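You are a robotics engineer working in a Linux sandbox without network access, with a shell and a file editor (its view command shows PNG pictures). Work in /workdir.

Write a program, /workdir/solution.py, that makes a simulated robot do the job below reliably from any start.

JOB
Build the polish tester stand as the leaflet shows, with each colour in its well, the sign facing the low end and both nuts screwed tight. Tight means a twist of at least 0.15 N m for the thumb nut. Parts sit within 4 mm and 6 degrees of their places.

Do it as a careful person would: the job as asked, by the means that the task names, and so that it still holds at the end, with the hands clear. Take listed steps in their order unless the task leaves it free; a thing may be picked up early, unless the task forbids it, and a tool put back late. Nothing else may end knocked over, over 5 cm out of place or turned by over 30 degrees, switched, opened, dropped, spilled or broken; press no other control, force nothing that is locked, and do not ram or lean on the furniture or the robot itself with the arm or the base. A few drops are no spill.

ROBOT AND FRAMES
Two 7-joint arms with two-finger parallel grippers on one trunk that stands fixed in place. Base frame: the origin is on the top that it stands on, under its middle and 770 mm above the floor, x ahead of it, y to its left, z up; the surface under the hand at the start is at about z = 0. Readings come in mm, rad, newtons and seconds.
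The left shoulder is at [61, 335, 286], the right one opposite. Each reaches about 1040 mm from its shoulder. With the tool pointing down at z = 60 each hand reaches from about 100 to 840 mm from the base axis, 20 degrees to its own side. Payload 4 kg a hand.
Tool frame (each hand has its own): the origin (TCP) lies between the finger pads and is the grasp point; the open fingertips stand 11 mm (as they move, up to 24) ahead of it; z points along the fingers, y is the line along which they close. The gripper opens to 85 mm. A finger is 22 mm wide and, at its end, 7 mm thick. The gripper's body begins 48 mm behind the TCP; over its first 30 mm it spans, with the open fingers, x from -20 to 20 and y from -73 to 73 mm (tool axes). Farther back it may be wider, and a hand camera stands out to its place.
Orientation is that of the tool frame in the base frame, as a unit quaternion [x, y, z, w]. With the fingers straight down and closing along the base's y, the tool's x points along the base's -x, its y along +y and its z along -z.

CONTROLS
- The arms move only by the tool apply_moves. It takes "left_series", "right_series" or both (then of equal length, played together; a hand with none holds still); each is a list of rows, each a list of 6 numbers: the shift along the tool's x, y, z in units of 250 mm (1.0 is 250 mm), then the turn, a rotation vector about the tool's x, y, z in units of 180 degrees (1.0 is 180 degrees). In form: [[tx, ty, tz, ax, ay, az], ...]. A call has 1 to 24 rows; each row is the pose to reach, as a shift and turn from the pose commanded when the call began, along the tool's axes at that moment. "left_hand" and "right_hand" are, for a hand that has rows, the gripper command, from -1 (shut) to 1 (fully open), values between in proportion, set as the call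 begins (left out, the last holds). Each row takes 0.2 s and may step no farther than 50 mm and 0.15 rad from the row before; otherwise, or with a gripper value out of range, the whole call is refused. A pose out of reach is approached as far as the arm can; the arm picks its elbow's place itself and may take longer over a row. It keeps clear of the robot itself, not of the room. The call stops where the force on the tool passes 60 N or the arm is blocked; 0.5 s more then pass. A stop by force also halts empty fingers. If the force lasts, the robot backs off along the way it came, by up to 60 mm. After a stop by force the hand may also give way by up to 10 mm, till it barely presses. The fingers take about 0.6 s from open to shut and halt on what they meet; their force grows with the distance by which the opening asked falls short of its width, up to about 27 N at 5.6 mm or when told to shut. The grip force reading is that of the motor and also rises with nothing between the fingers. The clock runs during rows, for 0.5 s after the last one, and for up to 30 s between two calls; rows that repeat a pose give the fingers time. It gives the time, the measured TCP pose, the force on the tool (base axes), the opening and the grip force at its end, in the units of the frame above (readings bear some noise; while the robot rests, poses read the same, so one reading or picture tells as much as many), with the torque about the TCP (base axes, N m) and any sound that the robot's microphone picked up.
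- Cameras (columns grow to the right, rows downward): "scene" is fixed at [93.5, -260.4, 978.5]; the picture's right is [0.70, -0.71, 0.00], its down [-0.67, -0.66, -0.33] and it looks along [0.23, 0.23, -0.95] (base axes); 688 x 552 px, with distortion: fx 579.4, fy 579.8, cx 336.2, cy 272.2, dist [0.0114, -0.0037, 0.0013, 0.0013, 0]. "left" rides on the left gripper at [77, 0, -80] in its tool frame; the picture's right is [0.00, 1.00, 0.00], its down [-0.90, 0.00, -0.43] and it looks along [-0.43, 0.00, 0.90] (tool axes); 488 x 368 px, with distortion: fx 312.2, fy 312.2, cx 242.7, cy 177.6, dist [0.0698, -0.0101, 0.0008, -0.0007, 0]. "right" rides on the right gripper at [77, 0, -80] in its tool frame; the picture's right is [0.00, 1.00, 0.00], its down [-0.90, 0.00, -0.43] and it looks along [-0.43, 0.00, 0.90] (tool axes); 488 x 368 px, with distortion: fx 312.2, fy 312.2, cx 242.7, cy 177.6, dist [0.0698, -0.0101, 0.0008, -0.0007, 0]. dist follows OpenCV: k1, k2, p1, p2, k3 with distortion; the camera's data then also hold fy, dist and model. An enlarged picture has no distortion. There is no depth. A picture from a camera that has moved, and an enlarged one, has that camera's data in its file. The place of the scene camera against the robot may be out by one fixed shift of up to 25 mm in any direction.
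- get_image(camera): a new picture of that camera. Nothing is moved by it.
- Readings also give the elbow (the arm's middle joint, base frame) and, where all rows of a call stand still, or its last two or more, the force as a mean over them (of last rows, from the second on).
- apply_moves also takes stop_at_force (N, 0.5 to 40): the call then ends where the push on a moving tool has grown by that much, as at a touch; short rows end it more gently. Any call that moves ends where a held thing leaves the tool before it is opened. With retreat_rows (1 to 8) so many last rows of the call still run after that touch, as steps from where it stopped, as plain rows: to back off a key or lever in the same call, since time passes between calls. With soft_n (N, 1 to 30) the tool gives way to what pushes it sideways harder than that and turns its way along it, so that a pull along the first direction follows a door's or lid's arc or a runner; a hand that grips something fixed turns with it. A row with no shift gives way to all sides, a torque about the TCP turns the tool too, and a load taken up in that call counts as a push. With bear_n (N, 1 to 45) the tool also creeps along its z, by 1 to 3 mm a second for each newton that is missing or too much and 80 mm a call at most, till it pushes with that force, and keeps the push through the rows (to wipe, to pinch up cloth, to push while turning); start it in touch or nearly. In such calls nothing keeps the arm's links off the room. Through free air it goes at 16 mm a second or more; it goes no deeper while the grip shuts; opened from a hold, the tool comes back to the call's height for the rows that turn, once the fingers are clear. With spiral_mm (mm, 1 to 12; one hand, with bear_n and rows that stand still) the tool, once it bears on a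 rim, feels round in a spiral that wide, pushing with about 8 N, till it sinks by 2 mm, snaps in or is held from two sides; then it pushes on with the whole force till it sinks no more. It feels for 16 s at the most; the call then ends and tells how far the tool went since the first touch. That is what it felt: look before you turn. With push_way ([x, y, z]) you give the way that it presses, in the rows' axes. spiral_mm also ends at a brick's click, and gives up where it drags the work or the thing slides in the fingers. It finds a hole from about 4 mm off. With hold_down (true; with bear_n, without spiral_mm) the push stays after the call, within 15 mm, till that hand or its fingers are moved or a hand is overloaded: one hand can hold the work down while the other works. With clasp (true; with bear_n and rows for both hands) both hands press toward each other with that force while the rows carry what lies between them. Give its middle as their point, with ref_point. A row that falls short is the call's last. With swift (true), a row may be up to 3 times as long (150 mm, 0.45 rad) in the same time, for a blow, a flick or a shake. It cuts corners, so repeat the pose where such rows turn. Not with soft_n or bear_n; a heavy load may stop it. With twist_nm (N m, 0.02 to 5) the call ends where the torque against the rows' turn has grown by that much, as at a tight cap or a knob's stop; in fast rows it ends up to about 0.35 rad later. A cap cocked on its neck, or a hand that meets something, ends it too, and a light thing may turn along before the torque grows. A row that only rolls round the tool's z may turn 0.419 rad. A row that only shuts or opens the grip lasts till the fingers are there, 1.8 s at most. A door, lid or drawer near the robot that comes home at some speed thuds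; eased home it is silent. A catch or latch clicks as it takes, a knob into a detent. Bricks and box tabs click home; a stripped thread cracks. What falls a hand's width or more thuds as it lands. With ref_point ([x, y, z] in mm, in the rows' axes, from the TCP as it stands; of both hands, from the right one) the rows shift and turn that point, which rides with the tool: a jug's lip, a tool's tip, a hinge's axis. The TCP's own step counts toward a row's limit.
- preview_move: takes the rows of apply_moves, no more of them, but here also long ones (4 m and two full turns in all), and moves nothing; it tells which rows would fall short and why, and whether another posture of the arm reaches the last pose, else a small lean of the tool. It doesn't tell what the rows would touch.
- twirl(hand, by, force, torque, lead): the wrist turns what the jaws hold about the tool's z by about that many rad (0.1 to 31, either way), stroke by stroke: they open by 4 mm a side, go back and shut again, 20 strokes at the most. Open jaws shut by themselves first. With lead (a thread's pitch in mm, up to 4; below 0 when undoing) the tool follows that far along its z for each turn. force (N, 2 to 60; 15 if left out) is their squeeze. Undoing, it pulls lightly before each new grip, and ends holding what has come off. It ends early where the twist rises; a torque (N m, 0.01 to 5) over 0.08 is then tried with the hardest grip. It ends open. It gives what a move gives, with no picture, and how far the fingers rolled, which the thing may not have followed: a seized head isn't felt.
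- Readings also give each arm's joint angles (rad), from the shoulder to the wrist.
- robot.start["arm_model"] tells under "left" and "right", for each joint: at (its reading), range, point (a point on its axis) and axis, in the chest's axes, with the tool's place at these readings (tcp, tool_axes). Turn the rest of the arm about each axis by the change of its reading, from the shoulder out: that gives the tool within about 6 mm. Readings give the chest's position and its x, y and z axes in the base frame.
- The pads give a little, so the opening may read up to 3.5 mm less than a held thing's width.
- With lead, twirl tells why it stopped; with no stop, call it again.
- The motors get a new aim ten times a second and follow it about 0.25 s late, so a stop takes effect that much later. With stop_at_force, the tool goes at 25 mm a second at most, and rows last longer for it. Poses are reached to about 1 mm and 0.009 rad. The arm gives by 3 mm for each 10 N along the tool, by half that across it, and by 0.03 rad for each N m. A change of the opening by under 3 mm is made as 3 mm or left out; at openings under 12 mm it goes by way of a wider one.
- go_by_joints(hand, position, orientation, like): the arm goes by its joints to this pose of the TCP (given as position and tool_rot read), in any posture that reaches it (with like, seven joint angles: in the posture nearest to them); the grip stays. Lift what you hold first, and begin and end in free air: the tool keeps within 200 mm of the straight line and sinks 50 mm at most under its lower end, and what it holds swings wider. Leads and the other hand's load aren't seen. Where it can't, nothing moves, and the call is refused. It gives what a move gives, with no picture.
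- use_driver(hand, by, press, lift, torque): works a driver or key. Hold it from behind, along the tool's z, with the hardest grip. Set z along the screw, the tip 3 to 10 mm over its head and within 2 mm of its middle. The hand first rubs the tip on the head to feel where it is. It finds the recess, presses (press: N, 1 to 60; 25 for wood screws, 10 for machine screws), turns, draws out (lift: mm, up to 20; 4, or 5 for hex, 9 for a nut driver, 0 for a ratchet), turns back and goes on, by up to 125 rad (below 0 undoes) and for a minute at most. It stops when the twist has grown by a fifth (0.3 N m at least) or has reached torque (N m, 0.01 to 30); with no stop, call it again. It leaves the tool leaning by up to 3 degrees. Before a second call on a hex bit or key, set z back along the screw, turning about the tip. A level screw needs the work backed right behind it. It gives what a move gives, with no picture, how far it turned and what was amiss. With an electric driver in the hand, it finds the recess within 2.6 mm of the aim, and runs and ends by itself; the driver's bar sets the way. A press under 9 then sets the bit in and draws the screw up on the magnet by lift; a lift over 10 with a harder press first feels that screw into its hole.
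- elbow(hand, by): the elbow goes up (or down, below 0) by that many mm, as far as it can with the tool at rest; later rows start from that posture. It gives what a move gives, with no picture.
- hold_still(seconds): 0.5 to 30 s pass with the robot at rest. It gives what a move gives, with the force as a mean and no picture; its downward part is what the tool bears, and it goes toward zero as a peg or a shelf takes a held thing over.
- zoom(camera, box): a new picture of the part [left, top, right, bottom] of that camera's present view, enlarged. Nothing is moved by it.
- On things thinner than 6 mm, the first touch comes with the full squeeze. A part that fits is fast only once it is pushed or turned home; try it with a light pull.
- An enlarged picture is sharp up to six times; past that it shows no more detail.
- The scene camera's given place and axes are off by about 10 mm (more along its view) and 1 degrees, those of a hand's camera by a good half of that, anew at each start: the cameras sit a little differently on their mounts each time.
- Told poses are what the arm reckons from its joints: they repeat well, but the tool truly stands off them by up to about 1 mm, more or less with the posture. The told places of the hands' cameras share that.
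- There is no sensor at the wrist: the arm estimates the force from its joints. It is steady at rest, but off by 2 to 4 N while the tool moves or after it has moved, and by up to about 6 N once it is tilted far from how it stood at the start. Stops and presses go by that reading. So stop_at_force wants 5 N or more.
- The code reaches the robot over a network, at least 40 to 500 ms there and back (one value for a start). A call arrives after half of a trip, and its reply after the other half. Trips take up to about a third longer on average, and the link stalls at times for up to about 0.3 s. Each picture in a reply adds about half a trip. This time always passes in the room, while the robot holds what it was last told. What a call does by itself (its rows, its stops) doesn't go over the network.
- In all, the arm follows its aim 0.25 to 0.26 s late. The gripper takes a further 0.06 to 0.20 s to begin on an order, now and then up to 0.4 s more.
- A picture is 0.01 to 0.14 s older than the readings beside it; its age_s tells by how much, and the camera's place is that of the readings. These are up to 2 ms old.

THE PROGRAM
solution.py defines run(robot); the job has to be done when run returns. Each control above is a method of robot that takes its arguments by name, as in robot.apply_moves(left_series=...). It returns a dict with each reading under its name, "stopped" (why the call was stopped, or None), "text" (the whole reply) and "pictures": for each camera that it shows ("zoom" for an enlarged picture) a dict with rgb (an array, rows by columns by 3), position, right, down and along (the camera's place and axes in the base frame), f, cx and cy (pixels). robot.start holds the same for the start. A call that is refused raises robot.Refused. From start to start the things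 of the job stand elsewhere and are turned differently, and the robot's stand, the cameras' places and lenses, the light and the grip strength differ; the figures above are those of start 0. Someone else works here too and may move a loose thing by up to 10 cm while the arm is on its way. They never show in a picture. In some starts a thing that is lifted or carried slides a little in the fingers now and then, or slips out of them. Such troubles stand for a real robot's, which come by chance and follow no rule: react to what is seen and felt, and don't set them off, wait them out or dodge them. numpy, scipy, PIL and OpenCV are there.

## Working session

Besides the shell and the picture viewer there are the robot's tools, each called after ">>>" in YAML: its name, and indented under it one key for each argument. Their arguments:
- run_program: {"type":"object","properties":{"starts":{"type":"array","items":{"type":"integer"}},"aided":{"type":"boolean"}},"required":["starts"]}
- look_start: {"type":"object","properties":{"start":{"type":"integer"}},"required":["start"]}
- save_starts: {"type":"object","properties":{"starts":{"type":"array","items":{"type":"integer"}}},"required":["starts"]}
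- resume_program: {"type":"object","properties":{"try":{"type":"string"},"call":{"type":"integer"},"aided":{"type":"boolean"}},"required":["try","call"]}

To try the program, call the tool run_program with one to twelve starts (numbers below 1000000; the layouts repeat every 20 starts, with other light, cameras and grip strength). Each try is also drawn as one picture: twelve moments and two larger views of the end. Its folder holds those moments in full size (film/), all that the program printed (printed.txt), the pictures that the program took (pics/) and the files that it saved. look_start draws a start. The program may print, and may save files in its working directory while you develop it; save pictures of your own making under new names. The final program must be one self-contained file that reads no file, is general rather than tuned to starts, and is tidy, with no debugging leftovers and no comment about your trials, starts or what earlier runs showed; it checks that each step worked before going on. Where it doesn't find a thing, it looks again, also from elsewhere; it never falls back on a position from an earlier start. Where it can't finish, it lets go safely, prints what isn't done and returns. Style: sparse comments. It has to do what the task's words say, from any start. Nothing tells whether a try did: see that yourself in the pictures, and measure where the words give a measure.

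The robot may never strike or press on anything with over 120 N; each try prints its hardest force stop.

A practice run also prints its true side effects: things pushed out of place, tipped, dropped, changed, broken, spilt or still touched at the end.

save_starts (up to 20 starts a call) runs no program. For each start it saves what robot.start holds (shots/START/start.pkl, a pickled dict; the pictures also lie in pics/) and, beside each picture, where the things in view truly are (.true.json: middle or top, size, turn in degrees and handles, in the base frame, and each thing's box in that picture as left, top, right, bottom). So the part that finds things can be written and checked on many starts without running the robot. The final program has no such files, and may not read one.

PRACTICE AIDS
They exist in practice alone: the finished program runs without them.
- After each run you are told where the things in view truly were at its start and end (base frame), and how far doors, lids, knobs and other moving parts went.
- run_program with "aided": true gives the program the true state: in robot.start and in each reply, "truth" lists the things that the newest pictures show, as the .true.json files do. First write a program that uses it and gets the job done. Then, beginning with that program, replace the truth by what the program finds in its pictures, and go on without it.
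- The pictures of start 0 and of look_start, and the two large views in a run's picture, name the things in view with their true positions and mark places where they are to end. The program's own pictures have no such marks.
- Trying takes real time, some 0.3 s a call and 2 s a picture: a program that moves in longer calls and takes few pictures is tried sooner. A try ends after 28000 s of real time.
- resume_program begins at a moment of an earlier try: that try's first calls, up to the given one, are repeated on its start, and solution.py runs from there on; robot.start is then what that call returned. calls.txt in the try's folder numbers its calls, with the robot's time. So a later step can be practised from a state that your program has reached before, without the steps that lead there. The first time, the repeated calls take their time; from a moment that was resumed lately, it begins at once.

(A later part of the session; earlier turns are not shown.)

```bash
cd /workdir && cat src/c_fit.py src/d_find.py
```

```text
# ---------------------------------------------------------------- pictures and fitting

def fingertip(gap):
    """How far ahead of the TCP the fingers end at this opening."""
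    return np.interp(gap, [0, 20, 40, 60, 75, 85], [24, 23.5, 21.7, 18.3, 14.5, 11])


def camera_pose(picture):
    axes = np.array([picture[k] for k in ("right", "down", "along")]).T
    return pose(picture["position"], Rotation.from_matrix(axes).as_matrix())


@lru_cache
def finger_shape(gap):
    """The fingers and their links at one opening, as they stand in a picture's way."""
    g, z = gap / 2, fingertip(gap)
    one = [box(-11, 11, g + 1.2, g + 7, z - 38, z), box(-8, 8, g + 2, g + 15, z - 45, z - 8), box(-20, 20, g + 0.5, g + 34, z - 70, z - 38)]
    return Shape(one + [np.sort(b * (1, -1, 1), 0) for b in one])


class View:
    """One picture without distortion. T is the camera's pose; blinds are the pieces of the hands that stand in its way."""

    def __init__(self, picture, mount, blinds):
        self.f, self.centre = picture["f"], np.array([picture["cx"], picture["cy"]])
        self.rgb = np.asarray(picture["rgb"], np.uint8)
        self.size = np.array(self.rgb.shape[1::-1])
        self.told = camera_pose(picture)
        self.T = self.told @ mount
        self.blinds = blinds
        self.smooth = cv2.GaussianBlur(np.sqrt(self.rgb.astype(np.float32) + 8) * 24, (0, 0), 0.8)
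        self.odds = None

    def project(self, P):
        Q = (P - self.T[:3, 3]) @ self.T[:3, :3]
        return self.f * Q[..., :2] / np.maximum(Q[..., 2:], 1) + self.centre

    def on_level(self, uv, z):
        D = np.c_[(np.atleast_2d(uv) - self.centre) / self.f, np.ones(len(np.atleast_2d(uv)))] @ self.T[:3, :3].T
        return self.T[:3, 3] + D * ((z - self.T[2, 3]) / np.minimum(D[:, 2], -1e-3))[:, None]

    def pull(self, P, normal):
        """How fast (px per mm) points move along their normals in the picture as they move in space."""
        Q = (P - self.T[:3, 3]) @ self.T[:3, :3]
        return (self.f / Q[:, 2:] * np.c_[normal, -np.sum(normal * Q[:, :2], 1) / Q[:, 2]]) @ self.T[:3, :3].T

    def pixel(self, p):
        """The size in mm of a pixel at point p."""
        return (p - self.T[:3, 3]) @ self.T[:3, 2] / self.f

    def sees(self, P, bodies, own=None, border=3):
        uv = self.project(P)
        seen = np.all((uv > border) & (uv < self.size - 1 - border), 1)
        eye = self.T[:3, 3]
        for b in [*bodies, *self.blinds]:
            if seen.any():
                rays = unit(P[seen] - eye)
                if np.linalg.norm(np.cross(rays, b.middle - eye), axis=1).min() > b.shape.radius + 3:
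                    continue
            back = inv(b.T)
            seen[seen] = ~b.shape.hides(carry(back, P[seen]), place(back, eye), -0.3 if b is own else 1.5 if b in self.blinds else 0.8)
        return seen

    def edges_of(self, body, bodies):
        """The body's visible edge samples: points in its own frame and their outward normals in the picture."""
        E = body.shape.outline(place(inv(body.T), self.T[:3, 3]))
        R, P = body.T[:3, :3], carry(body.T, E[:, 0])
        out = (E[:, 2] + E[:, 3]) @ R.T
        grounded = (P[:, 2] < 9.5) & (out[:, 2] < -0.5)
        keep = ~grounded & self.sees(P + 0.15 * out, [body] + [b for b in bodies if b is not body], body)
        E, P, out = E[keep], P[keep], out[keep]
        uv = self.project(P)
        along = self.project(P + E[:, 1] @ R.T) - uv
        normal = unit(along[:, ::-1] * (1, -1))
        normal *= np.where(np.sum((self.project(P + out) - uv) * normal, 1) < 0, -1, 1)[:, None]
        keep = np.linalg.norm(along, axis=1) * self.pixel(body.middle) > 0.25
        return E[keep, 0], normal[keep]

    def strength(self, uv, normal, offsets):
        """How sharply the colour changes across each edge sample, at these offsets (px) along its normal."""
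        total = 0
        for side in (-1.5, 0, 1.5):
            Q = (uv + side * normal[:, ::-1] * (1, -1))[:, None] + np.asarray(offsets)[:, None] * normal[:, None]
            total = total + sample(self.smooth, Q + 0.7 * normal[:, None]) - sample(self.smooth, Q - 0.7 * normal[:, None])
        return np.linalg.norm(total, axis=-1) / 3

    def match(self, uv, normal, reach):
        """For each edge sample, the offset (px) of the likeliest edge within reach, and a weight for it."""
        offsets = np.arange(-np.ceil(reach) - 1, np.ceil(reach) + 1.1, 0.5)
        S = self.strength(uv, normal, offsets)
        peak = (S[:, 1:-1] > S[:, :-2]) & (S[:, 1:-1] >= S[:, 2:])
        merit = peak * S[:, 1:-1] / (S[:, 1:-1] + 30) * np.exp(-0.5 * (offsets[1:-1] / (0.7 * reach)) ** 2)
        k, n = merit.argmax(1) + 1, np.arange(len(uv))
        a, b, c = S[n, k - 1], S[n, k], S[n, k + 1]
        found = offsets[k] + 0.25 * (a - c) / np.minimum(a - 2 * b + c, -1e-6)
        return np.where(merit.max(1) > 0, found, 0), (merit.max(1) > 0) * b ** 2 / (b ** 2 + 14 ** 2)


def sample(image, uv):
    flat = np.asarray(uv, np.float32).reshape(-1, 2)
    grid = np.zeros((-(-max(len(flat), 1) // 1024) * 1024, 2), np.float32)
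    grid[:len(flat)] = flat
    got = cv2.remap(image, grid.reshape(-1, 1024, 2), None, cv2.INTER_LINEAR, borderMode=cv2.BORDER_REPLICATE)
    return got.reshape(-1, *image.shape[2:])[:len(flat)].reshape(*np.shape(uv)[:-1], *image.shape[2:])


def moved(frame, motion):
    return frame @ pose(motion[:3], turn(motion[3:])) @ inv(frame)


def motion_rows(frame, P, pull):
    return np.c_[pull @ frame[:3, :3], np.cross(P - frame[:3, 3], pull) @ frame[:3, :3]]


class Freedom:
    """A rigid motion that a fit may give to some bodies or views: shifts (mm) and turns (degrees) in a frame, with their spreads."""

    def __init__(self, things, frame, shift, tilt):
        self.things = list(things)
        self.frames = dict(zip(map(id, self.things), frame if isinstance(frame, list) else [frame] * len(self.things)))
        self.spread = np.r_[np.broadcast_to(shift, 3), rad(np.broadcast_to(tilt, 3))] + 1e-6
        self.moved = np.zeros(6)

    def rows(self, thing, P, pull):
        if id(thing) not in self.frames:
            return np.zeros((len(P), 6))
        return motion_rows(self.frames[id(thing)], P, pull)

    def apply(self, step):
        self.moved += step
        for thing in self.things:
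            thing.T = moved(self.frames[id(thing)], step) @ thing.T


def pair_edges(views, bodies, others, reach):
    """Model edge samples paired with picture edges found within reach (mm)."""
    pairs = []
    for view in views:
        for body in bodies:
            X, normal = view.edges_of(body, [*bodies, *others])
            if len(X):
                uv, pixel = view.project(carry(body.T, X)), view.pixel(body.middle)
                offset, weight = view.match(uv, normal, max(1.5, reach / pixel))
                pairs.append((view, body, X, normal, uv + offset[:, None] * normal, weight, max(0.5, 0.4 * reach / pixel)))
    return pairs


def adjust(pairs, freedoms, rounds=3, trust=1.0):
    """Robust least squares over the freedoms. Returns the covariance of their motions."""
    prior = np.concatenate([f.spread for f in freedoms]) ** -2.0
    H = np.diag(prior)
    for _ in range(rounds):
        H, g = np.diag(prior), -prior * np.concatenate([f.moved for f in freedoms])
        for view, body, X, normal, target, weight, scale in pairs:
            P = carry(body.T, X)
            miss, pull = np.sum((target - view.project(P)) * normal, 1), view.pull(P, normal)
            J = np.hstack([f.rows(body, P, pull) - f.rows(view, P, pull) for f in freedoms])
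            w = weight / (1 + (miss / (scale * trust)) ** 2) / (2 * scale) ** 2
            H, g = H + J.T * w @ J, g + J.T @ (w * miss)
        for f, step in zip(freedoms, np.linalg.solve(H, g).reshape(-1, 6)):
            f.apply(step)
    return np.linalg.inv(H)


def fit(views, bodies, freedoms, others=(), reaches=(3, 1.5, 0.8, 0.5)):
    for reach in reaches:
        covariance = adjust(pair_edges(views, bodies, others, reach), freedoms)
    return covariance


def agreement(views, body, others=(), within=0.5):
    """The share of the body's visible edge samples that lie on a picture edge, and their number. Edges of all directions count alike."""
    shares, counts = [0.0], [1e-9]
    for view, _, X, normal, target, weight, _ in pair_edges(views, [body], others, 1.5 * within):
        hits = weight * (np.abs(np.sum((target - view.project(carry(body.T, X))) * normal, 1)) < max(1.0, within / view.pixel(body.middle)))
        angle = np.arctan2(normal[:, 1], normal[:, 0])
        group = np.rint((angle - np.angle(np.exp(2j * angle).sum()) / 2) / (np.pi / 4)) % 4
        for k in set(group):
            shares.append(hits[group == k].mean())
            counts.append(np.sum(group == k))
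    return np.average(shares, weights=np.minimum(counts, 25)), sum(counts)


def likeness(views, body, others=(), within=0.5):
    """The agreement in each picture, averaged by how much of the body shows there."""
    shares, counts = np.array([agreement([view], body, others, within) for view in views]).T
    return shares @ np.minimum(counts, 40) / (np.minimum(counts, 40).sum() + 5)


def snap(views, bodies, frame, motions, others=()):
    """Tries these small motions (n, 6) of the bodies in a frame and keeps the one that puts most edges on picture edges."""
    score = np.zeros(len(motions), np.float32)
    for view in views:
        for body in bodies:
            X, normal = view.edges_of(body, [*bodies, *others])
            X, normal = X[::1 + len(X) // 200], normal[::1 + len(X) // 200]
            if len(X):
                P = carry(body.T, X)
                slide = motions.astype(np.float32) @ motion_rows(frame, P, view.pull(P, normal)).T.astype(np.float32)
                reach = int(min(np.abs(slide).max(), 90)) + 2
                S = view.strength(view.project(P), normal, np.arange(-reach, reach + 1.0))
                S = cv2.GaussianBlur(S / (S + 25), (0, 1), max(0.5, 0.4 / view.pixel(body.middle)))
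                index = np.clip(slide + (reach + 0.5), 0, 2 * reach).astype(np.int32) + np.arange(len(X), dtype=np.int32) * (2 * reach + 1)
                score += S.take(index).sum(1)
    size = np.abs(motions / (np.abs(motions).max(0) + 1e-9)).max(1)
    best = motions[np.argmax(score * (1 - 0.03 * size))]
    for body in bodies:
        body.T = moved(frame, best) @ body.T


def lattice(x=(0, 1), y=(0, 1), z=(0, 1), roll=(0, 1), pitch=(0, 1), yaw=(0, 1)):
    """All motions within (range, step) of each shift (mm) and turn (degrees)."""
    axes = [np.arange(-int(r / s), int(r / s) + 1) * s for r, s in (x, y, z, roll, pitch, yaw)]
    return np.stack(np.meshgrid(*axes), -1).reshape(-1, 6) * np.r_[1, 1, 1, rad([1, 1, 1])]


# ---------------------------------------------------------------- finding things by their colours

# Each colour as it looks beside wood of colour WOOD: two shades that it ranges between, and how far it strays from them.
WOOD = (195, 150, 98)
PALETTE = {"wood": ((200, 160, 111), (170, 124, 76), 0.028), "board": ((206, 187, 152), (137, 112, 84), 0.028),
           "white": ((232, 230, 225), (180, 171, 157), 0.028),
           "brown": ((150, 98, 66), (108, 65, 38), 0.036), "pink": ((224, 194, 195), (134, 94, 97), 0.023),
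           "black": ((92, 93, 95), (22, 18, 15), 0.055), "gold": ((156, 105, 29), (125, 74, 9), 0.055),
           "red": ((135, 58, 47), (151, 26, 26), 0.064), "orange": ((190, 104, 58), (183, 76, 22), 0.05),
           "yellow": ((172, 143, 62), (178, 140, 25), 0.055), "green": ((80, 100, 62), (60, 115, 63), 0.075),
           "blue": ((70, 80, 100), (48, 76, 130), 0.057), "purple": ((104, 74, 100), (88, 50, 110), 0.065)}


def tone(rgb):
    """Brightness and two colour ratios."""
    return np.log(np.asarray(rgb, np.float32) + 10) @ np.array([[0.1, 1, 0], [0.1, -1, 1], [0.1, 0, -1]], np.float32)


def wood_tone(view, guess, steady):
    """The tone of the table's wood in a picture. With steady, only its brightness may differ from the guess."""
    F = tone(cv2.blur(view.rgb, (3, 3))[::4, ::4]).reshape(-1, 3)
    for width in (0.08, 0.08) if steady else (0.2, 0.12, 0.08):
        like = F[(np.linalg.norm((F - guess)[:, 1:], axis=1) < width) & (np.abs(F[:, 0] - guess[0]) < 0.15)]
        if len(like) > 300:
            guess = np.r_[np.median(like[:, 0]), guess[1:]] if steady else np.median(like, 0)
    return guess


def colour_odds(rgb, wood):
    """For each colour of the palette, the chance that these pixels show it."""
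    F = tone(rgb) - np.float32(wood) + tone(WOOD)
    odds = {}
    for name, (a, b, stray) in PALETTE.items():
        D, along = F - tone(a), tone(b) - tone(a)
        length = float(np.linalg.norm(along))
        t = D @ (along / length)
        far = np.einsum("...k,...k", D, D) - t * t + (t - np.clip(t, 0, length)) ** 2
        odds[name] = 1 / np.square(np.square(1 + far / (5 * stray ** 2))) / (stray ** 2 * (length + 2.5 * stray))
    odds["black"] += 3 * np.clip((tone((55, 55, 55))[0] - F[..., 0]) / 0.1, 0, 1)
    total = sum(odds.values()) + 0.3
    return {name: p / total for name, p in odds.items()}


def odds_of(view):
    if view.odds is None:
        view.odds = colour_odds(cv2.GaussianBlur(view.rgb, (0, 0), 0.7), view.wood)
    return view.odds


def clear_of(view, bodies):
    """A picture that is 0 where these bodies or the fingers stand and 1 elsewhere."""
    mask = np.ones(view.rgb.shape[:2], np.uint8)
    for body in [*bodies, *view.blinds]:
        for corners in body.shape.silhouette():
            uv = np.clip(view.project(carry(body.T, corners)), -5000, 5000)
            cv2.fillConvexPoly(mask, cv2.convexHull(np.rint(uv).astype(np.int32)), 0)
    return cv2.erode(mask, np.ones((3, 3), np.uint8)).astype(np.float32)


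class Evidence:
    """The chance of each colour on level planes over a part of the table, from several views, known bodies left out."""

    def __init__(self, views, lo, hi, cell, known):
        self.views, self.lo, self.cell = views, np.asarray(lo, float), cell
        self.size = tuple(np.ceil((np.asarray(hi) - lo) / cell).astype(int) + 1)
        self.masks = [clear_of(v, known) for v in views]
        self.pictures, self.levels = {}, {}

    def warped(self, pictures, z):
        total = np.zeros(self.size[::-1], np.float32)
        for view, picture in zip(self.views, pictures):
            K = np.array([[view.f, 0, view.centre[0]], [0, view.f, view.centre[1]], [0, 0, 1]])
            H = K @ inv(view.T)[:3] @ np.array([[self.cell, 0, self.lo[0]], [0, self.cell, self.lo[1]], [0, 0, z], [0, 0, 1]])
            total += cv2.warpPerspective(picture, H, self.size, flags=cv2.INTER_LINEAR | cv2.WARP_INVERSE_MAP)
        return total

    def level(self, colour, z):
        z = round(z / 5) * 5
        if colour not in self.pictures:
            self.pictures[colour] = [odds_of(v)[colour] * m for v, m in zip(self.views, self.masks)]
        if z not in self.levels:
            self.levels[z] = self.warped(self.masks, z) + 0.15
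        if (colour, z) not in self.levels:
            self.levels[colour, z] = (self.warped(self.pictures[colour], z) + 0.03) / self.levels[z]
        return self.levels[colour, z]


def border(points, offset, count=32):
    """Level points spread along the outline of some points, so far outside it."""
    corners = cv2.convexHull(points[:, :2].astype(np.float32))[:, 0]
    rim = np.concatenate([np.linspace(a, b, 2 + int(np.linalg.norm(b - a)))[:-1] + offset * unit((b - a)[::-1] * (1, -1))
                          for a, b in zip(corners, np.roll(corners, -1, 0))])
    return np.c_[rim[np.linspace(0, len(rim), count, endpoint=False).astype(int)], np.zeros(count)]


def patches_of(body):
    """The colours that a body shows, each with points where it does."""
    shape, P = body.shape, body.shape.skin
    if shape in PLATES:
        P = border(shape.edges[:, 0], -8, 48) + shape.boxes[0, 1, 2] * UP
    patches = [(body.colour, P)]
    if shape is BOTTLE:
        patches = [(body.colour, P[P[:, 2] < 34]), ("white", P[P[:, 2] > 42])]
    return [(colour, carry(body.T, P)) for colour, P in patches]


def pattern(bodies):
    """The bodies' coloured patches, then a ring of points round the first body where its colour should have ended."""
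    first, edge = bodies[0], bodies[0].shape.edges[:, 0]
    if first.shape in PLATES:
        around = carry(first.T, border(edge, 8, 48) + first.shape.boxes[0, 1, 2] * UP)
    else:
        around = border(carry(first.T, edge), 7) + (first.heights[0] + 6) * UP
    return [patch for b in bodies for patch in patches_of(b)] + [(first.colour, around)]


def search(views, bodies, headings, lo, hi, known=(), cell=4.0, count=2):
    """The likeliest places between lo and hi for a group of bodies that is given at the origin, as (score, motion)."""
    patches = pattern(bodies)
    pad = int(max(np.linalg.norm(P[:, :2], axis=1).max() for _, P in patches) / cell) + 2
    evidence = Evidence(views, np.asarray(lo) - pad * cell, np.asarray(hi) + pad * cell, cell, known)
    layers = [[evidence.level(colour, z) for z in P[:, 2]] for colour, P in patches]
    nx, ny = np.array(evidence.size) - 2 * pad
    best, facing = np.full((ny, nx), -1, np.float32), np.zeros((ny, nx))
    for a in headings:
        means = np.zeros((len(patches), ny, nx), np.float32)
        for mean, (_, P), levels in zip(means, patches, layers):
            for (i, j), level in zip(np.rint(carry(rz(a), P)[:, :2] / cell).astype(int) + pad, levels):
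                cv2.scaleAdd(level[j:j + ny, i:i + nx], 1 / len(P), mean, mean)
        score = means[:-1].prod(0) ** (1 / (len(means) - 1)) * (1 - 0.8 * means[-1])
        facing[score > best] = a
        best = np.maximum(best, score)
    found, r = [], int(max(22, bodies[0].shape.radius / 2) / cell)
    for _ in range(count):
        j, i = np.unravel_index(best.argmax(), best.shape)
        found.append((float(best[j, i]), at(lo[0] + i * cell, lo[1] + j * cell) @ rz(facing[j, i])))
        best[max(j - r, 0):j + r + 1, max(i - r, 0):i + r + 1] = -1
    return found


def headings_for(shape, rest):
    level = abs(rest[2, 2]) > 0.99
    if shape in ROUND and level:
        return [0.0]
    return np.arange(0, np.pi if level and shape in (BASE, TRAY, BRACE, SIGN) else 2 * np.pi, min(0.25, 7 / shape.radius))


def presence(view, body, others):
    """How much of its colour a body shows where it is thought to be. None if too little of it is in view."""
    colour, P = patches_of(body)[0]
    seen = view.sees(P, others, border=8)
    return float(sample(odds_of(view)[colour], view.project(P[seen])).mean()) if seen.mean() > 0.45 else None


def guess_poses(views, part, known, near, count=4):
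    """Poses, of any turn, in which a part fills the space near a point where the pictures show its colour and no known body does."""
    cell, shape, rng = 4.0, part.shape, np.random.default_rng(0)
    lo, size = np.r_[near[:2] - 180, -2 * cell], np.array([91, 91, 56])
    P = lo + cell * np.indices(size).reshape(3, -1).T
    solid = P[:, 2] < -1
    for body in known:
        close = np.linalg.norm(P - body.middle, axis=1) < body.shape.radius
        solid[close] |= body.shape.distance(carry(inv(body.T), P[close])) < -1.5
    patches, spaces = patches_of(Body(shape, UPRIGHT, part.colour)), []
    seen = [view.sees(P, [b for b in known if b.colour]) for view in views]
    for colour, _ in patches:
        votes = np.zeros(len(P), np.float32)
        for view, shown in zip(views, seen):
            vote = (np.minimum(2 * odds_of(view)[colour], 1) - 0.5) * clear_of(view, [b for b in known if b.colour == colour])
            votes[shown] += sample(vote, view.project(P[shown]))
        spaces.append(np.where(solid, -len(views), votes).reshape(size))
    points = [np.r_[Q, rim] for (_, Q), rim in zip(patches, rims_of(shape))]

    def score(R, p):
        cells = [np.clip(np.rint((Q @ R.transpose(0, 2, 1) + p[:, None] - lo) / cell), 0, size - 1).astype(int) for Q in points]
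        return sum(space[c[..., 0], c[..., 1], c[..., 2]].mean(1) * weight for space, c, weight in zip(spaces, cells, (1, 0.5)))

    likely = np.maximum(uniform_filter(spaces[0], 2).ravel(), 1e-3).astype(float) ** 4
    R = Rotation.random(40000, rng).as_matrix()
    p = rng.choice(P, len(R), p=likely / likely.sum()) - np.einsum("nij,nj->ni", R, rng.choice(points[0], len(R)))
    for spread, keep in zip(np.geomspace(12, 1.5, 14), np.geomspace(600, 150, 14).astype(int)):
        best = np.argsort(-score(R, p))[:keep]
        R, p = R[best, None], p[best, None]
        jitter = rng.normal(size=(2, keep, 30, 3)) * (np.arange(30) > 0)[:, None] * spread
        turned = turn(jitter[0].reshape(-1, 3) / shape.radius).reshape(keep, 30, 3, 3) @ R
        p = p + (R - turned) @ shape.middle + jitter[1] / 2
        pick = score(turned.reshape(-1, 3, 3), p.reshape(-1, 3)).reshape(keep, 30).argmax(1)
        R, p = turned[np.arange(keep), pick], p[np.arange(keep), pick]
    poses = []
    for k in np.argsort(-score(R, p)):
        T = pose(p[k], R[k])
        if len(poses) < count and all(np.dot(apart(other, nearest_twin(shape, T, other)), (1, shape.radius)) > 14 for other in poses):
            poses.append(T)
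    return poses


def rims_of(shape):
    """Points just inside a shape's edges, for each of its patches."""
    E = shape.edges[::1 + len(shape.edges) // 70]
    P = E[:, 0] - 1.2 * (E[:, 2] + E[:, 3])
    return [P[P[:, 2] < 34], P[P[:, 2] > 42]] if shape is BOTTLE else [P]


def sheet(view, T, us, vs):
    """The picture's colours on a grid in the plane z = 0 of a frame, a row for each v."""
    P = carry(T, np.stack([*np.meshgrid(us, vs), np.zeros((len(vs), len(us)))], -1))
    return sample(view.rgb.astype(np.float32), view.project(P)), P


def gold_strip(view, T):
    """How much yellower the middle of the base's -y edge is than the rest of that edge."""
    us = np.arange(-76, 77, 2.0)
    rgb, P = sheet(view, T @ at(z=FLOOR_Z - 1), us, np.arange(-86, -78, 0.5))
    seen = view.sees(P[8], [])
    yellow = np.log((rgb[..., 1] + 10) / (rgb[..., 2] + 10))
    middle, ends = seen & (abs(us) < 41), seen & (abs(us) > 50)
    if middle.sum() < 20 or ends.sum() < 8:
        return 0.0
    return float((np.median(yellow[:, middle], 1) - np.median(yellow[:, ends], 1)).max())


def lettering(view, T):
    """How much the middle of the sign's -y face stands out from its margins."""
    us = np.arange(-35, 35.1, 0.5)
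    rgb, _ = sheet(view, T @ at(y=-4) @ rx(QUARTER), us, np.arange(15, 46, 0.5))
    warm = rgb[..., 0] + rgb[..., 1] - 1.5 * rgb[..., 2]
    return float(np.percentile(warm[:, abs(us) < 17], 88) - np.percentile(warm[:, abs(us) > 25], 70))
```

```bash
cd /workdir && cat src/e_scene.py
```

```text
# ---------------------------------------------------------------- what stands where

COLOURS = (("red", "orange", "yellow"), ("green", "blue", "purple"))     # front and back row, left to right from the gold strip
TABLE_LO, TABLE_HI = np.array([40.0, -640.0]), np.array([700.0, 620.0])


def sight_base(view, like):
    """The base as one picture alone shows it near a pose, or None."""
    near = like[:2, 3]
    _, T = search([view], [Body(BASE, UPRIGHT, "brown")], heading(like) + rad(np.arange(-12, 13, 2.0)), near - 45, near + 45, count=1)[0]
    base = Body(BASE, T)
    toward = pose(base.middle, turn(swing_to(UP, unit(view.T[:3, 3] - base.middle))))
    snap([view], [base], toward, lattice((14, 1.4), (14, 1.4), (32, 4), yaw=(3, 1.5)))
    snap([view], [base], toward, lattice((3, 0.75), (3, 0.75), (9, 3), yaw=(2, 0.5)))
    fit([view], [base], [Freedom([base], base.T, 10, 2)], reaches=(2, 1))
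    snap([view], [base], base.T, lattice((12, 0.6), (12, 0.6)))
    fit([view], [base], [Freedom([base], base.T, 10, 2)], reaches=(2, 1, 0.5))
    share, count = agreement([view], base)
    return base if share > 0.5 and count > 300 else None


class Scene:
    def __init__(self):
        self.base = Body(BASE, None, "brown", "base")
        self.leaflet = Body(LEAFLET, None, "white", "leaflet")
        self.boards = [Body(shape, None, "board", "board") for shape in BOARDS]
        self.parts = [Body(TRAY, None, "pink", "tray") for _ in range(2)] + [Body(SIGN, None, "black", "sign")]
        self.parts += [Body(BOTTLE, None, c, c + " tester") for row in COLOURS for c in row]
        self.parts += [Body(SIDE, None, "white", "side") for _ in range(2)] + [Body(BRACE, None, "white", "brace")]
        self.parts += [Body(NUT, None, "gold", "nut") for _ in range(2)]
        self.stand, self.racks = [self.base], []
        self.order = self.read_leaflet()

    def read_leaflet(self):
        """Gives each part its slot and the bodies that take it. Returns the parts in the order of the leaflet's steps."""
        sides, trays, testers = self.of(SIDE), self.of(TRAY), {p.colour: p for p in self.of(BOTTLE)}
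        both = [(side, np.array([x, 0, 0])) for side, x in zip(sides, (-SPAN, SPAN))]
        steps = [(side, at(p[0], 0, FLOOR_Z), []) for side, p in both]
        steps += [(self.of(BRACE)[0], at(0, NOTCH_Y, FLOOR_Z + NOTCH_Z - 8.2), both)]
        steps += [(tray, at(0, y, FLOOR_Z + z), both) for tray, y, z in zip(trays, PEG_Y, STEP_Z)]
        steps += [(testers[colour], at(x, y, FLOOR_Z + z + WELL_Z), [(tray, np.zeros(3))])
                  for row, tray, y, z in zip(COLOURS, trays, PEG_Y, STEP_Z) for colour, x in zip(row, WELLS)]
        steps += [(self.of(SIGN)[0], at(0, POST_Y, FLOOR_Z + POST_Z), both)]
        steps += [(nut, at(p[0], POST_Y, FLOOR_Z + POST_Z + 8), [(side, np.zeros(3))]) for nut, (side, p) in zip(self.of(NUT), both)]
        for part, slot, mates in steps:
            part.slot, part.mates = slot, mates
        return [step[0] for step in steps]

    def todo(self):
        return [part for part in self.order if part not in self.stand]

    @property
    def centre(self):
        """The middle of the space that the stand takes."""
        return np.r_[(300, 0) if self.base.T is None else self.base.T[:2, 3], 105]

    def of(self, shape):
        return [p for p in self.parts if p.shape is shape]

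    def known(self, *but):
        """The things above board height whose places are known."""
        return [b for b in [self.base, self.leaflet, *self.parts] if b.T is not None and b not in but]

    def fixtures(self):
        """What the hands must keep away from at any height: the robot's posts and whatever borders the work place."""
        out = [Body(MAST, UPRIGHT), Body(SHOULDER_POST, at(60, 330)), Body(SHOULDER_POST, at(60, -330))]
        y = self.centre[1] + np.array([-365, 365])
        if all(b.T is not None for b in self.boards):
            y = np.concatenate([b.points[:, 1] for b in self.boards])
        out += [Body(CLUTTER, at(y=y.max())), Body(CLUTTER, at(y=y.min()) @ rz(np.pi))]
        if self.leaflet.T is not None:
            top = place(self.leaflet.T, (0, 320, 0))
            out += [self.leaflet, Body(WALL, at(top[0] + 10, top[1]) @ rz(-QUARTER))]
        return out

    def obstacles(self, *but):
        return self.known(self.leaflet, *but) + self.racks + [b for b in self.boards if b.T is not None] + self.fixtures()

    def ground(self, p):
        """The height of the top under point p."""
        on_board = any(b.T is not None and b.shape.distance(place(inv(b.T), [p[0], p[1], 4])) < 3 for b in self.boards)
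        return BOARD_Z if on_board else 0.0

    def is_resting(self, body):
        """Whether a body lies flat on the table or a board, in one of its usual ways."""
        usual = any(abs(abs(body.T[2, :3]) @ abs(rest[2, :3]) - 1) < (0.02 if body.shape is SIDE else 0.004) for rest in RESTS[body.shape])
        return usual and body.heights[0] < BOARD_Z + 4

    # ---- loose things

    def settle(self, body, views, others):
        """Fits a body that lies about where it is thought to. Returns how well its edges agree."""
        level, slack = body.T[2, 2] > 0.95 and self.is_resting(body), 6 + body.shape.radius / 6
        if body.shape is SIDE and level:
            snap(views, [body], body.T, lattice((7, 1), (7, 1.4), pitch=(10, 1), yaw=(2, 2)), others)
            freedom = body.T, (4, 4, 0.7), (0.5, 3, 3)
        else:
            spin = (0, 1) if abs(body.T[2, 2]) > 0.95 and body.shape in ROUND else (min(12, 450 / body.shape.radius), 70 / body.shape.radius)
            snap(views, [body], body.frame, lattice((slack, 1), (slack, 1), yaw=spin), others)
            freedom = body.frame, (4, 4, 0.7 if level else 2.5), (1.5, 1.5, 4) if level else 5
        fit(views, [body], [Freedom([body], *freedom)], others, (2, 1, 0.5))
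        if body.shape not in ROUND:
            snap(views, [body], body.T, lattice(**{"y" if body.shape is SIDE else "x": (slack, 0.4)}), others)
            fit(views, [body], [Freedom([body], body.frame, 0.5, 0.3)], others, (1, 0.5))
        share, count = agreement(views, body, others)
        return share * count / (count + 10)

    def locate(self, body, views, lo=TABLE_LO, hi=TABLE_HI):
        """Looks for a body between lo and hi and sets its pose if it is there."""
        shape, found, sure = body.shape, [], 0.33
        others = self.known(body, self.leaflet)
        hiding = self.known(body) if body.colour == "white" else [b for b in others if b is not self.base]
        for k, rest in enumerate([UPRIGHT] if shape is NUT else RESTS[shape]):
            T = resting(shape, rest)
            trial = Body(shape, at(z=BOARD_Z / 2) @ T, body.colour)
            found += [(score * (0.85 if k else 1), motion @ T)
                      for score, motion in search(views, [trial], headings_for(shape, T), lo, hi, hiding, count=3)]
        found = sorted((f for f in found if self.is_possible(place(f[1], shape.middle))), key=lambda f: -f[0])
        for score, T in found[:5]:
            if score > max(0.7 * found[0][0], 0.15):
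                trial = Body(shape, at(z=self.ground(place(T, shape.middle))) @ T)
                if shape in (TRAY, SIGN, BRACE):
                    snap(views, [trial], trial.T, lattice((50, 1.5), (5, 1.2), (5, 1.2) if abs(T[2, 2]) < 0.5 else (0, 1)), others)
                merit = np.sqrt(score * self.settle(trial, views, others))
                if merit > sure:
                    body.T, sure = trial.T, merit

    def is_possible(self, p):
        """Whether a loose thing can have its middle at p: not behind the leaflet, nor inside the base or a post."""
        if self.leaflet.T is not None:
            x, _, z = place(inv(self.leaflet.T), p)
            if z < 5 and abs(x) < 260:
                return False
        return all(b.shape.distance(place(inv(b.T), p)) > 0 for b in [self.base, *self.fixtures()[:3]])

    def rediscover(self, part, views, near):
        """Finds a part that may lie in any way near a point, on or against other things, from pictures taken all round it."""
        others, part.T, sure = self.known(part, self.leaflet), None, 0.42
        self.locate(part, views, near[:2] - 150, near[:2] + 150)
        poses = [] if part.T is None else [part.T]
        part.T = None
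        if np.linalg.norm((self.seat(part)[:3, 3] - near)[:2]) < 120:
            poses.append(self.seat(part))
        for T in poses + guess_poses(views, part, self.known(part) + self.racks, near):
            trial = Body(part.shape, T, part.colour)
            for reach in (8, 3):
                snap(views, [trial], trial.frame, lattice(*[(reach, reach / 6)] * 3), others)
                fit(views, [trial], [Freedom([trial], trial.frame, 4, 6)], others, (reach / 2, reach / 3, 1, 0.7))
            shown = [presence(view, trial, others) for view in views]
            merit = likeness(views, trial, others, 0.8) * min(1, 0.5 + 2 * np.mean([p for p in shown if p is not None] or [0]))
            if merit > sure:
                part.T, sure = trial.T, merit + 0.03

    def study(self, part, views):
        """Tries the ways in which a part may rest where it was seen. The last picture is a close one. Returns how well it agrees."""
        shape, others, eye = part.shape, self.known(part, self.leaflet), views[0].T[:3, 3]
        if not self.is_resting(part):
            fit(views, [part], [Freedom([part], part.frame, 2, 2)], others, (2.5, 1.5, 0.8, 0.5))
            return agreement(views[-1:], part, others, 0.8)[0]
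        poses = [part.T]
        if shape is NUT:
            poses += [at(*part.middle[:2]) @ rz(a) @ resting(NUT, rest) for rest in RESTS[NUT]
                      for a in (rad(np.arange(0, 360, 20)) if abs(rest[2, 2]) < 0.5 else [0])]
        trials = []
        for T in poses:
            trial = Body(shape, T)
            for level in (0, BOARD_Z):
                ray = part.middle - eye
                height = trial.middle[2] - trial.heights[0] + level
                shifted = Body(shape, at(*(eye + ray * (height - eye[2]) / ray[2] - trial.middle)) @ T)
                odd = level != self.ground(shifted.middle)
                trials.append((self.settle(shifted, views, others) * (0.85 if odd else 1), shifted))
        best = max(trials, key=lambda t: t[0])[1]
        fit(views[-1:], [best], [Freedom([best], best.frame, (2, 2, 0.2), (0.3, 0.3, 2))], others, (1.5, 0.8, 0.5))
        part.T = best.T
        return agreement(views[-1:], best, others)[0]

    def refit(self, part, views, frame):
        """Fits a part that may have slid and turned in the x-z plane of a frame. Returns how well its edges agree."""
        others, best, found = self.known(part, self.leaflet), 0, part.T
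        for pitch in (None, 0, -5, 5, -10, 10, -16, 16, -24, 24):
            trial = Body(part.shape, moved(frame, [0, 0, 0, 0, rad(pitch or 0), 0]) @ part.T)
            if pitch is not None:
                snap(views, [trial], frame, lattice(x=(20, 1), z=(18, 1), pitch=(4, min(2.0, 50 / part.shape.radius))), others)
            fit(views, [trial], [Freedom([trial], frame, (2, 0.7, 2), (0.5, 1.5, 0.5))], others, (1.5, 1, 0.6, 0.5))
            share = likeness(views, trial, others) - (0 if pitch is None else 0.05 + 0.002 * abs(pitch))
            if share > max(best, 0.3):
                best, found = share, trial.T
            if best > 0.66 and pitch is not None:
                break
        part.T = found
        return best

    def locate_group(self, members, views, headings, lo=TABLE_LO, hi=TABLE_HI):
        """Looks for bodies that stand in a fixed way to each other, given as (body, pose in the group). Tells if they were found."""
        others, sure = self.known(*(b for b, _ in members)), 0.25
        group = [Body(b.shape, T, b.colour) for b, T in members]
        for score, motion in search(views, group, headings, lo, hi, others, 5.0, 3):
            trial = [Body(b.shape, motion @ b.T) for b in group]
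            snap(views, trial, trial[0].frame, lattice((14, 1.4), (14, 1.4), yaw=(3, 0.75)), others)
            fit(views, trial, [Freedom(trial, trial[0].frame, (4, 4, 0.7), (0.2, 0.2, 3))], others, (2, 1))
            merit = np.sqrt(max(score, 0) * np.mean([agreement(views, b, others + trial, 1.0)[0] for b in trial]))
            if merit > sure:
                sure = merit
                for (body, _), found in zip(members, trial):
                    body.T = found.T
        return sure > 0.25

    def find_all(self, views):
        """Finds whatever has no place yet."""
        if self.leaflet.T is None:
            self.locate_group([(self.leaflet, resting(LEAFLET, rx(rad(55))))], views, rad(np.arange(-120, -59, 2.0)), (500, -400), (850, 400))
        for board, shape, places in zip(self.boards, (BRACE, SIDE), ([(0, 34)], [(40, 40), (95, 40)])):
            racked = [(part, at(*xy, BOARD_Z)) for part, xy in zip(self.of(shape), places)]
            if board.T is None and self.locate_group([(board, UPRIGHT), *racked], views, rad(np.arange(0, 360, 4.0))):
                self.racks += [Body(RACKS[shape], board.T @ T) for _, T in racked]
        for part in self.parts:
            if part.T is None:
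                self.locate(part, views)

    def update(self, view, held=None):
        """Looks again for each loose part in view that isn't where it was."""
        for part in self.parts:
            if part.T is not None and part not in (held, *self.stand):
                shown = presence(view, part, self.known(part, self.leaflet))
                if shown is not None and shown < 0.12:
                    part.forget()
        for part in self.parts:
            if part.T is None and part.last is not None:
                self.locate(part, [view], part.last[:2] - 140, part.last[:2] + 140)

    def spots_for(self, part, count=5):
        """Poses in which a part could be left on a free piece of a board."""
        grid = [place(b.T, (x, y, BOARD_Z)) for b in self.boards if b.T is not None
                for x in np.arange(*b.shape.boxes[0, :, 0] + (25, -24), 15) for y in np.arange(*b.shape.boxes[0, :, 1] + (25, -24), 15)]
        P, things = np.array(grid), self.known(part) + self.racks + self.fixtures()
        room = np.min([b.shape.distance(carry(inv(b.T), P + 6 * UP)) for b in things], 0)
        merit = np.minimum(room, 90) - 0.05 * np.linalg.norm(P - self.base.middle, axis=1)
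        spots = []
        for _ in range(count):
            p = P[merit.argmax()]
            merit[np.linalg.norm(P - p, axis=1) < 90] -= 200
            for rest in RESTS[part.shape][:2]:
                for a in [0] if part.shape in ROUND and rest is UPRIGHT else rad(np.arange(0, 360, 30)):
                    T = at(*p) @ rz(a) @ resting(part.shape, rest)
                    if clearance(carry(at(z=30) @ T, part.shape.skin), 25, things) > 0 and clearance(carry(T, part.shape.skin), 0, things) > 8:
                        spots.append(T)
        return spots

    # ---- the stand

    def set_stand(self):
        """Sets the base level on the table and each fitted part in its slot."""
        T = at(*self.base.T[:2, 3]) @ rz(heading(self.base.T))
        for body in self.stand:
            body.T = T @ body.slot

    def fit_stand(self, views, slack):
        """Fits the stand, each part of it with a little play. Returns how well the edges agree, or None if few are in view."""
        others = self.known(self.leaflet, *self.stand)
        self.set_stand()
        snap(views, self.stand, self.base.frame, lattice((slack, slack / 10), (slack, slack / 10), yaw=(slack / 3, slack / 12)), others)
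        play = [Freedom([b], b.T, (0.4, 0.4, 0.15), (0.1, 0.5 if b.shape is SIDE else 0.1, 0.2)) for b in self.stand[1:]]
        fit(views, self.stand, [Freedom(self.stand, self.base.frame, (3, 3, 0.8), (0.15, 0.15, 1.5)), *play], others, (2, 1, 0.6, 0.5))
        shares, counts = np.array([agreement(views, b, others + self.stand) for b in self.stand]).T
        return shares @ counts / counts.sum() if counts.sum() > 80 else None

    def line_up(self, view):
        """Corrects the pose of a far camera by how the stand lies in its picture."""
        others, trial = self.known(self.leaflet, *self.stand), [Body(b.shape, b.T) for b in self.stand]
        toward = pose(self.base.middle + 60 * UP, view.T[:3, :3])
        snap([view], trial, toward, lattice((9, 0.6), (9, 0.6)), others)
        view.T = self.base.T @ inv(trial[0].T) @ view.T
        fit([view], self.stand, [Freedom([view], toward, 2, 0.15)], others, (1.5, 1, 0.7))

    def follow_stand(self, view):
        """Finds the stand again in a wide picture, also if it has been moved. Tells if that worked."""
        before = self.base.T
        for _ in range(2):
            shown = self.fit_stand([view], 9.0)
            colour = presence(view, self.base, self.known(self.leaflet, *self.stand))
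            if shown is not None and shown > 0.42 and (colour is None or colour > 0.2):
                return True
            near, headings = before[:2, 3], heading(before) + rad(np.arange(-60, 61, 3.0))
            self.locate_group([(b, b.slot) for b in self.stand], [view], headings, near - 140, near + 140)
        self.base.T = before
        self.set_stand()
        return False

    def seat(self, part):
        """Where a part belongs, going by the bodies that take it."""
        T = self.base.T @ part.slot
        offsets = [place(inv(T) @ mate.T @ inv(mate.slot) @ part.slot, p) - p for mate, p in part.mates if mate in self.stand]
        if not offsets:
            return T
        swing = (offsets[-1][1] - offsets[0][1]) / (2 * SPAN)
        return T @ at(*np.mean(offsets, 0)[:2]) @ rz(swing)

    def is_home(self, part):
        """Whether a part sits in its place. A nut may still be high on its stud."""
        D = part.points - carry(nearest_twin(part.shape, self.seat(part), part.T), part.shape.edges[:, 0])
        return np.abs(D[:, :2]).max() < 3.5 and np.abs(D[:, 2]).max() < (12 if part.shape is NUT else 3.5)

    def is_in_the_way(self, part):
        """Whether a part lies loose on the stand."""
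        if part in self.stand or part.T is None or self.is_home(part):
            return False
        return (np.abs(carry(inv(self.base.T), part.points)[:, :2]) < (95, 78)).all(1).any()

    def verify(self, part, views):
        """Counts a part to the stand if the pictures show it in its place. If they don't, it is loose or lost. Tells which."""
        seat = part.T = self.seat(part)
        share = self.refit(part, views, part.frame @ pose(R=seat[:3, :3]) @ rz(QUARTER * (part.shape is SIDE)))
        shown = [presence(view, part, self.known(part, self.leaflet)) for view in views]
        coloured = max([p for p in shown if p is not None] or [1]) > 0.1
        fitted = share > 0.35 and coloured and self.is_home(part) and part.T[2, 3] < seat[2, 3] + 3
        self.stand = [b for b in self.stand if b is not part] + [part] * bool(fitted)
        if fitted:
            part.T = seat
        elif share < 0.5 or not coloured:
            part.forget()
        return fitted
```

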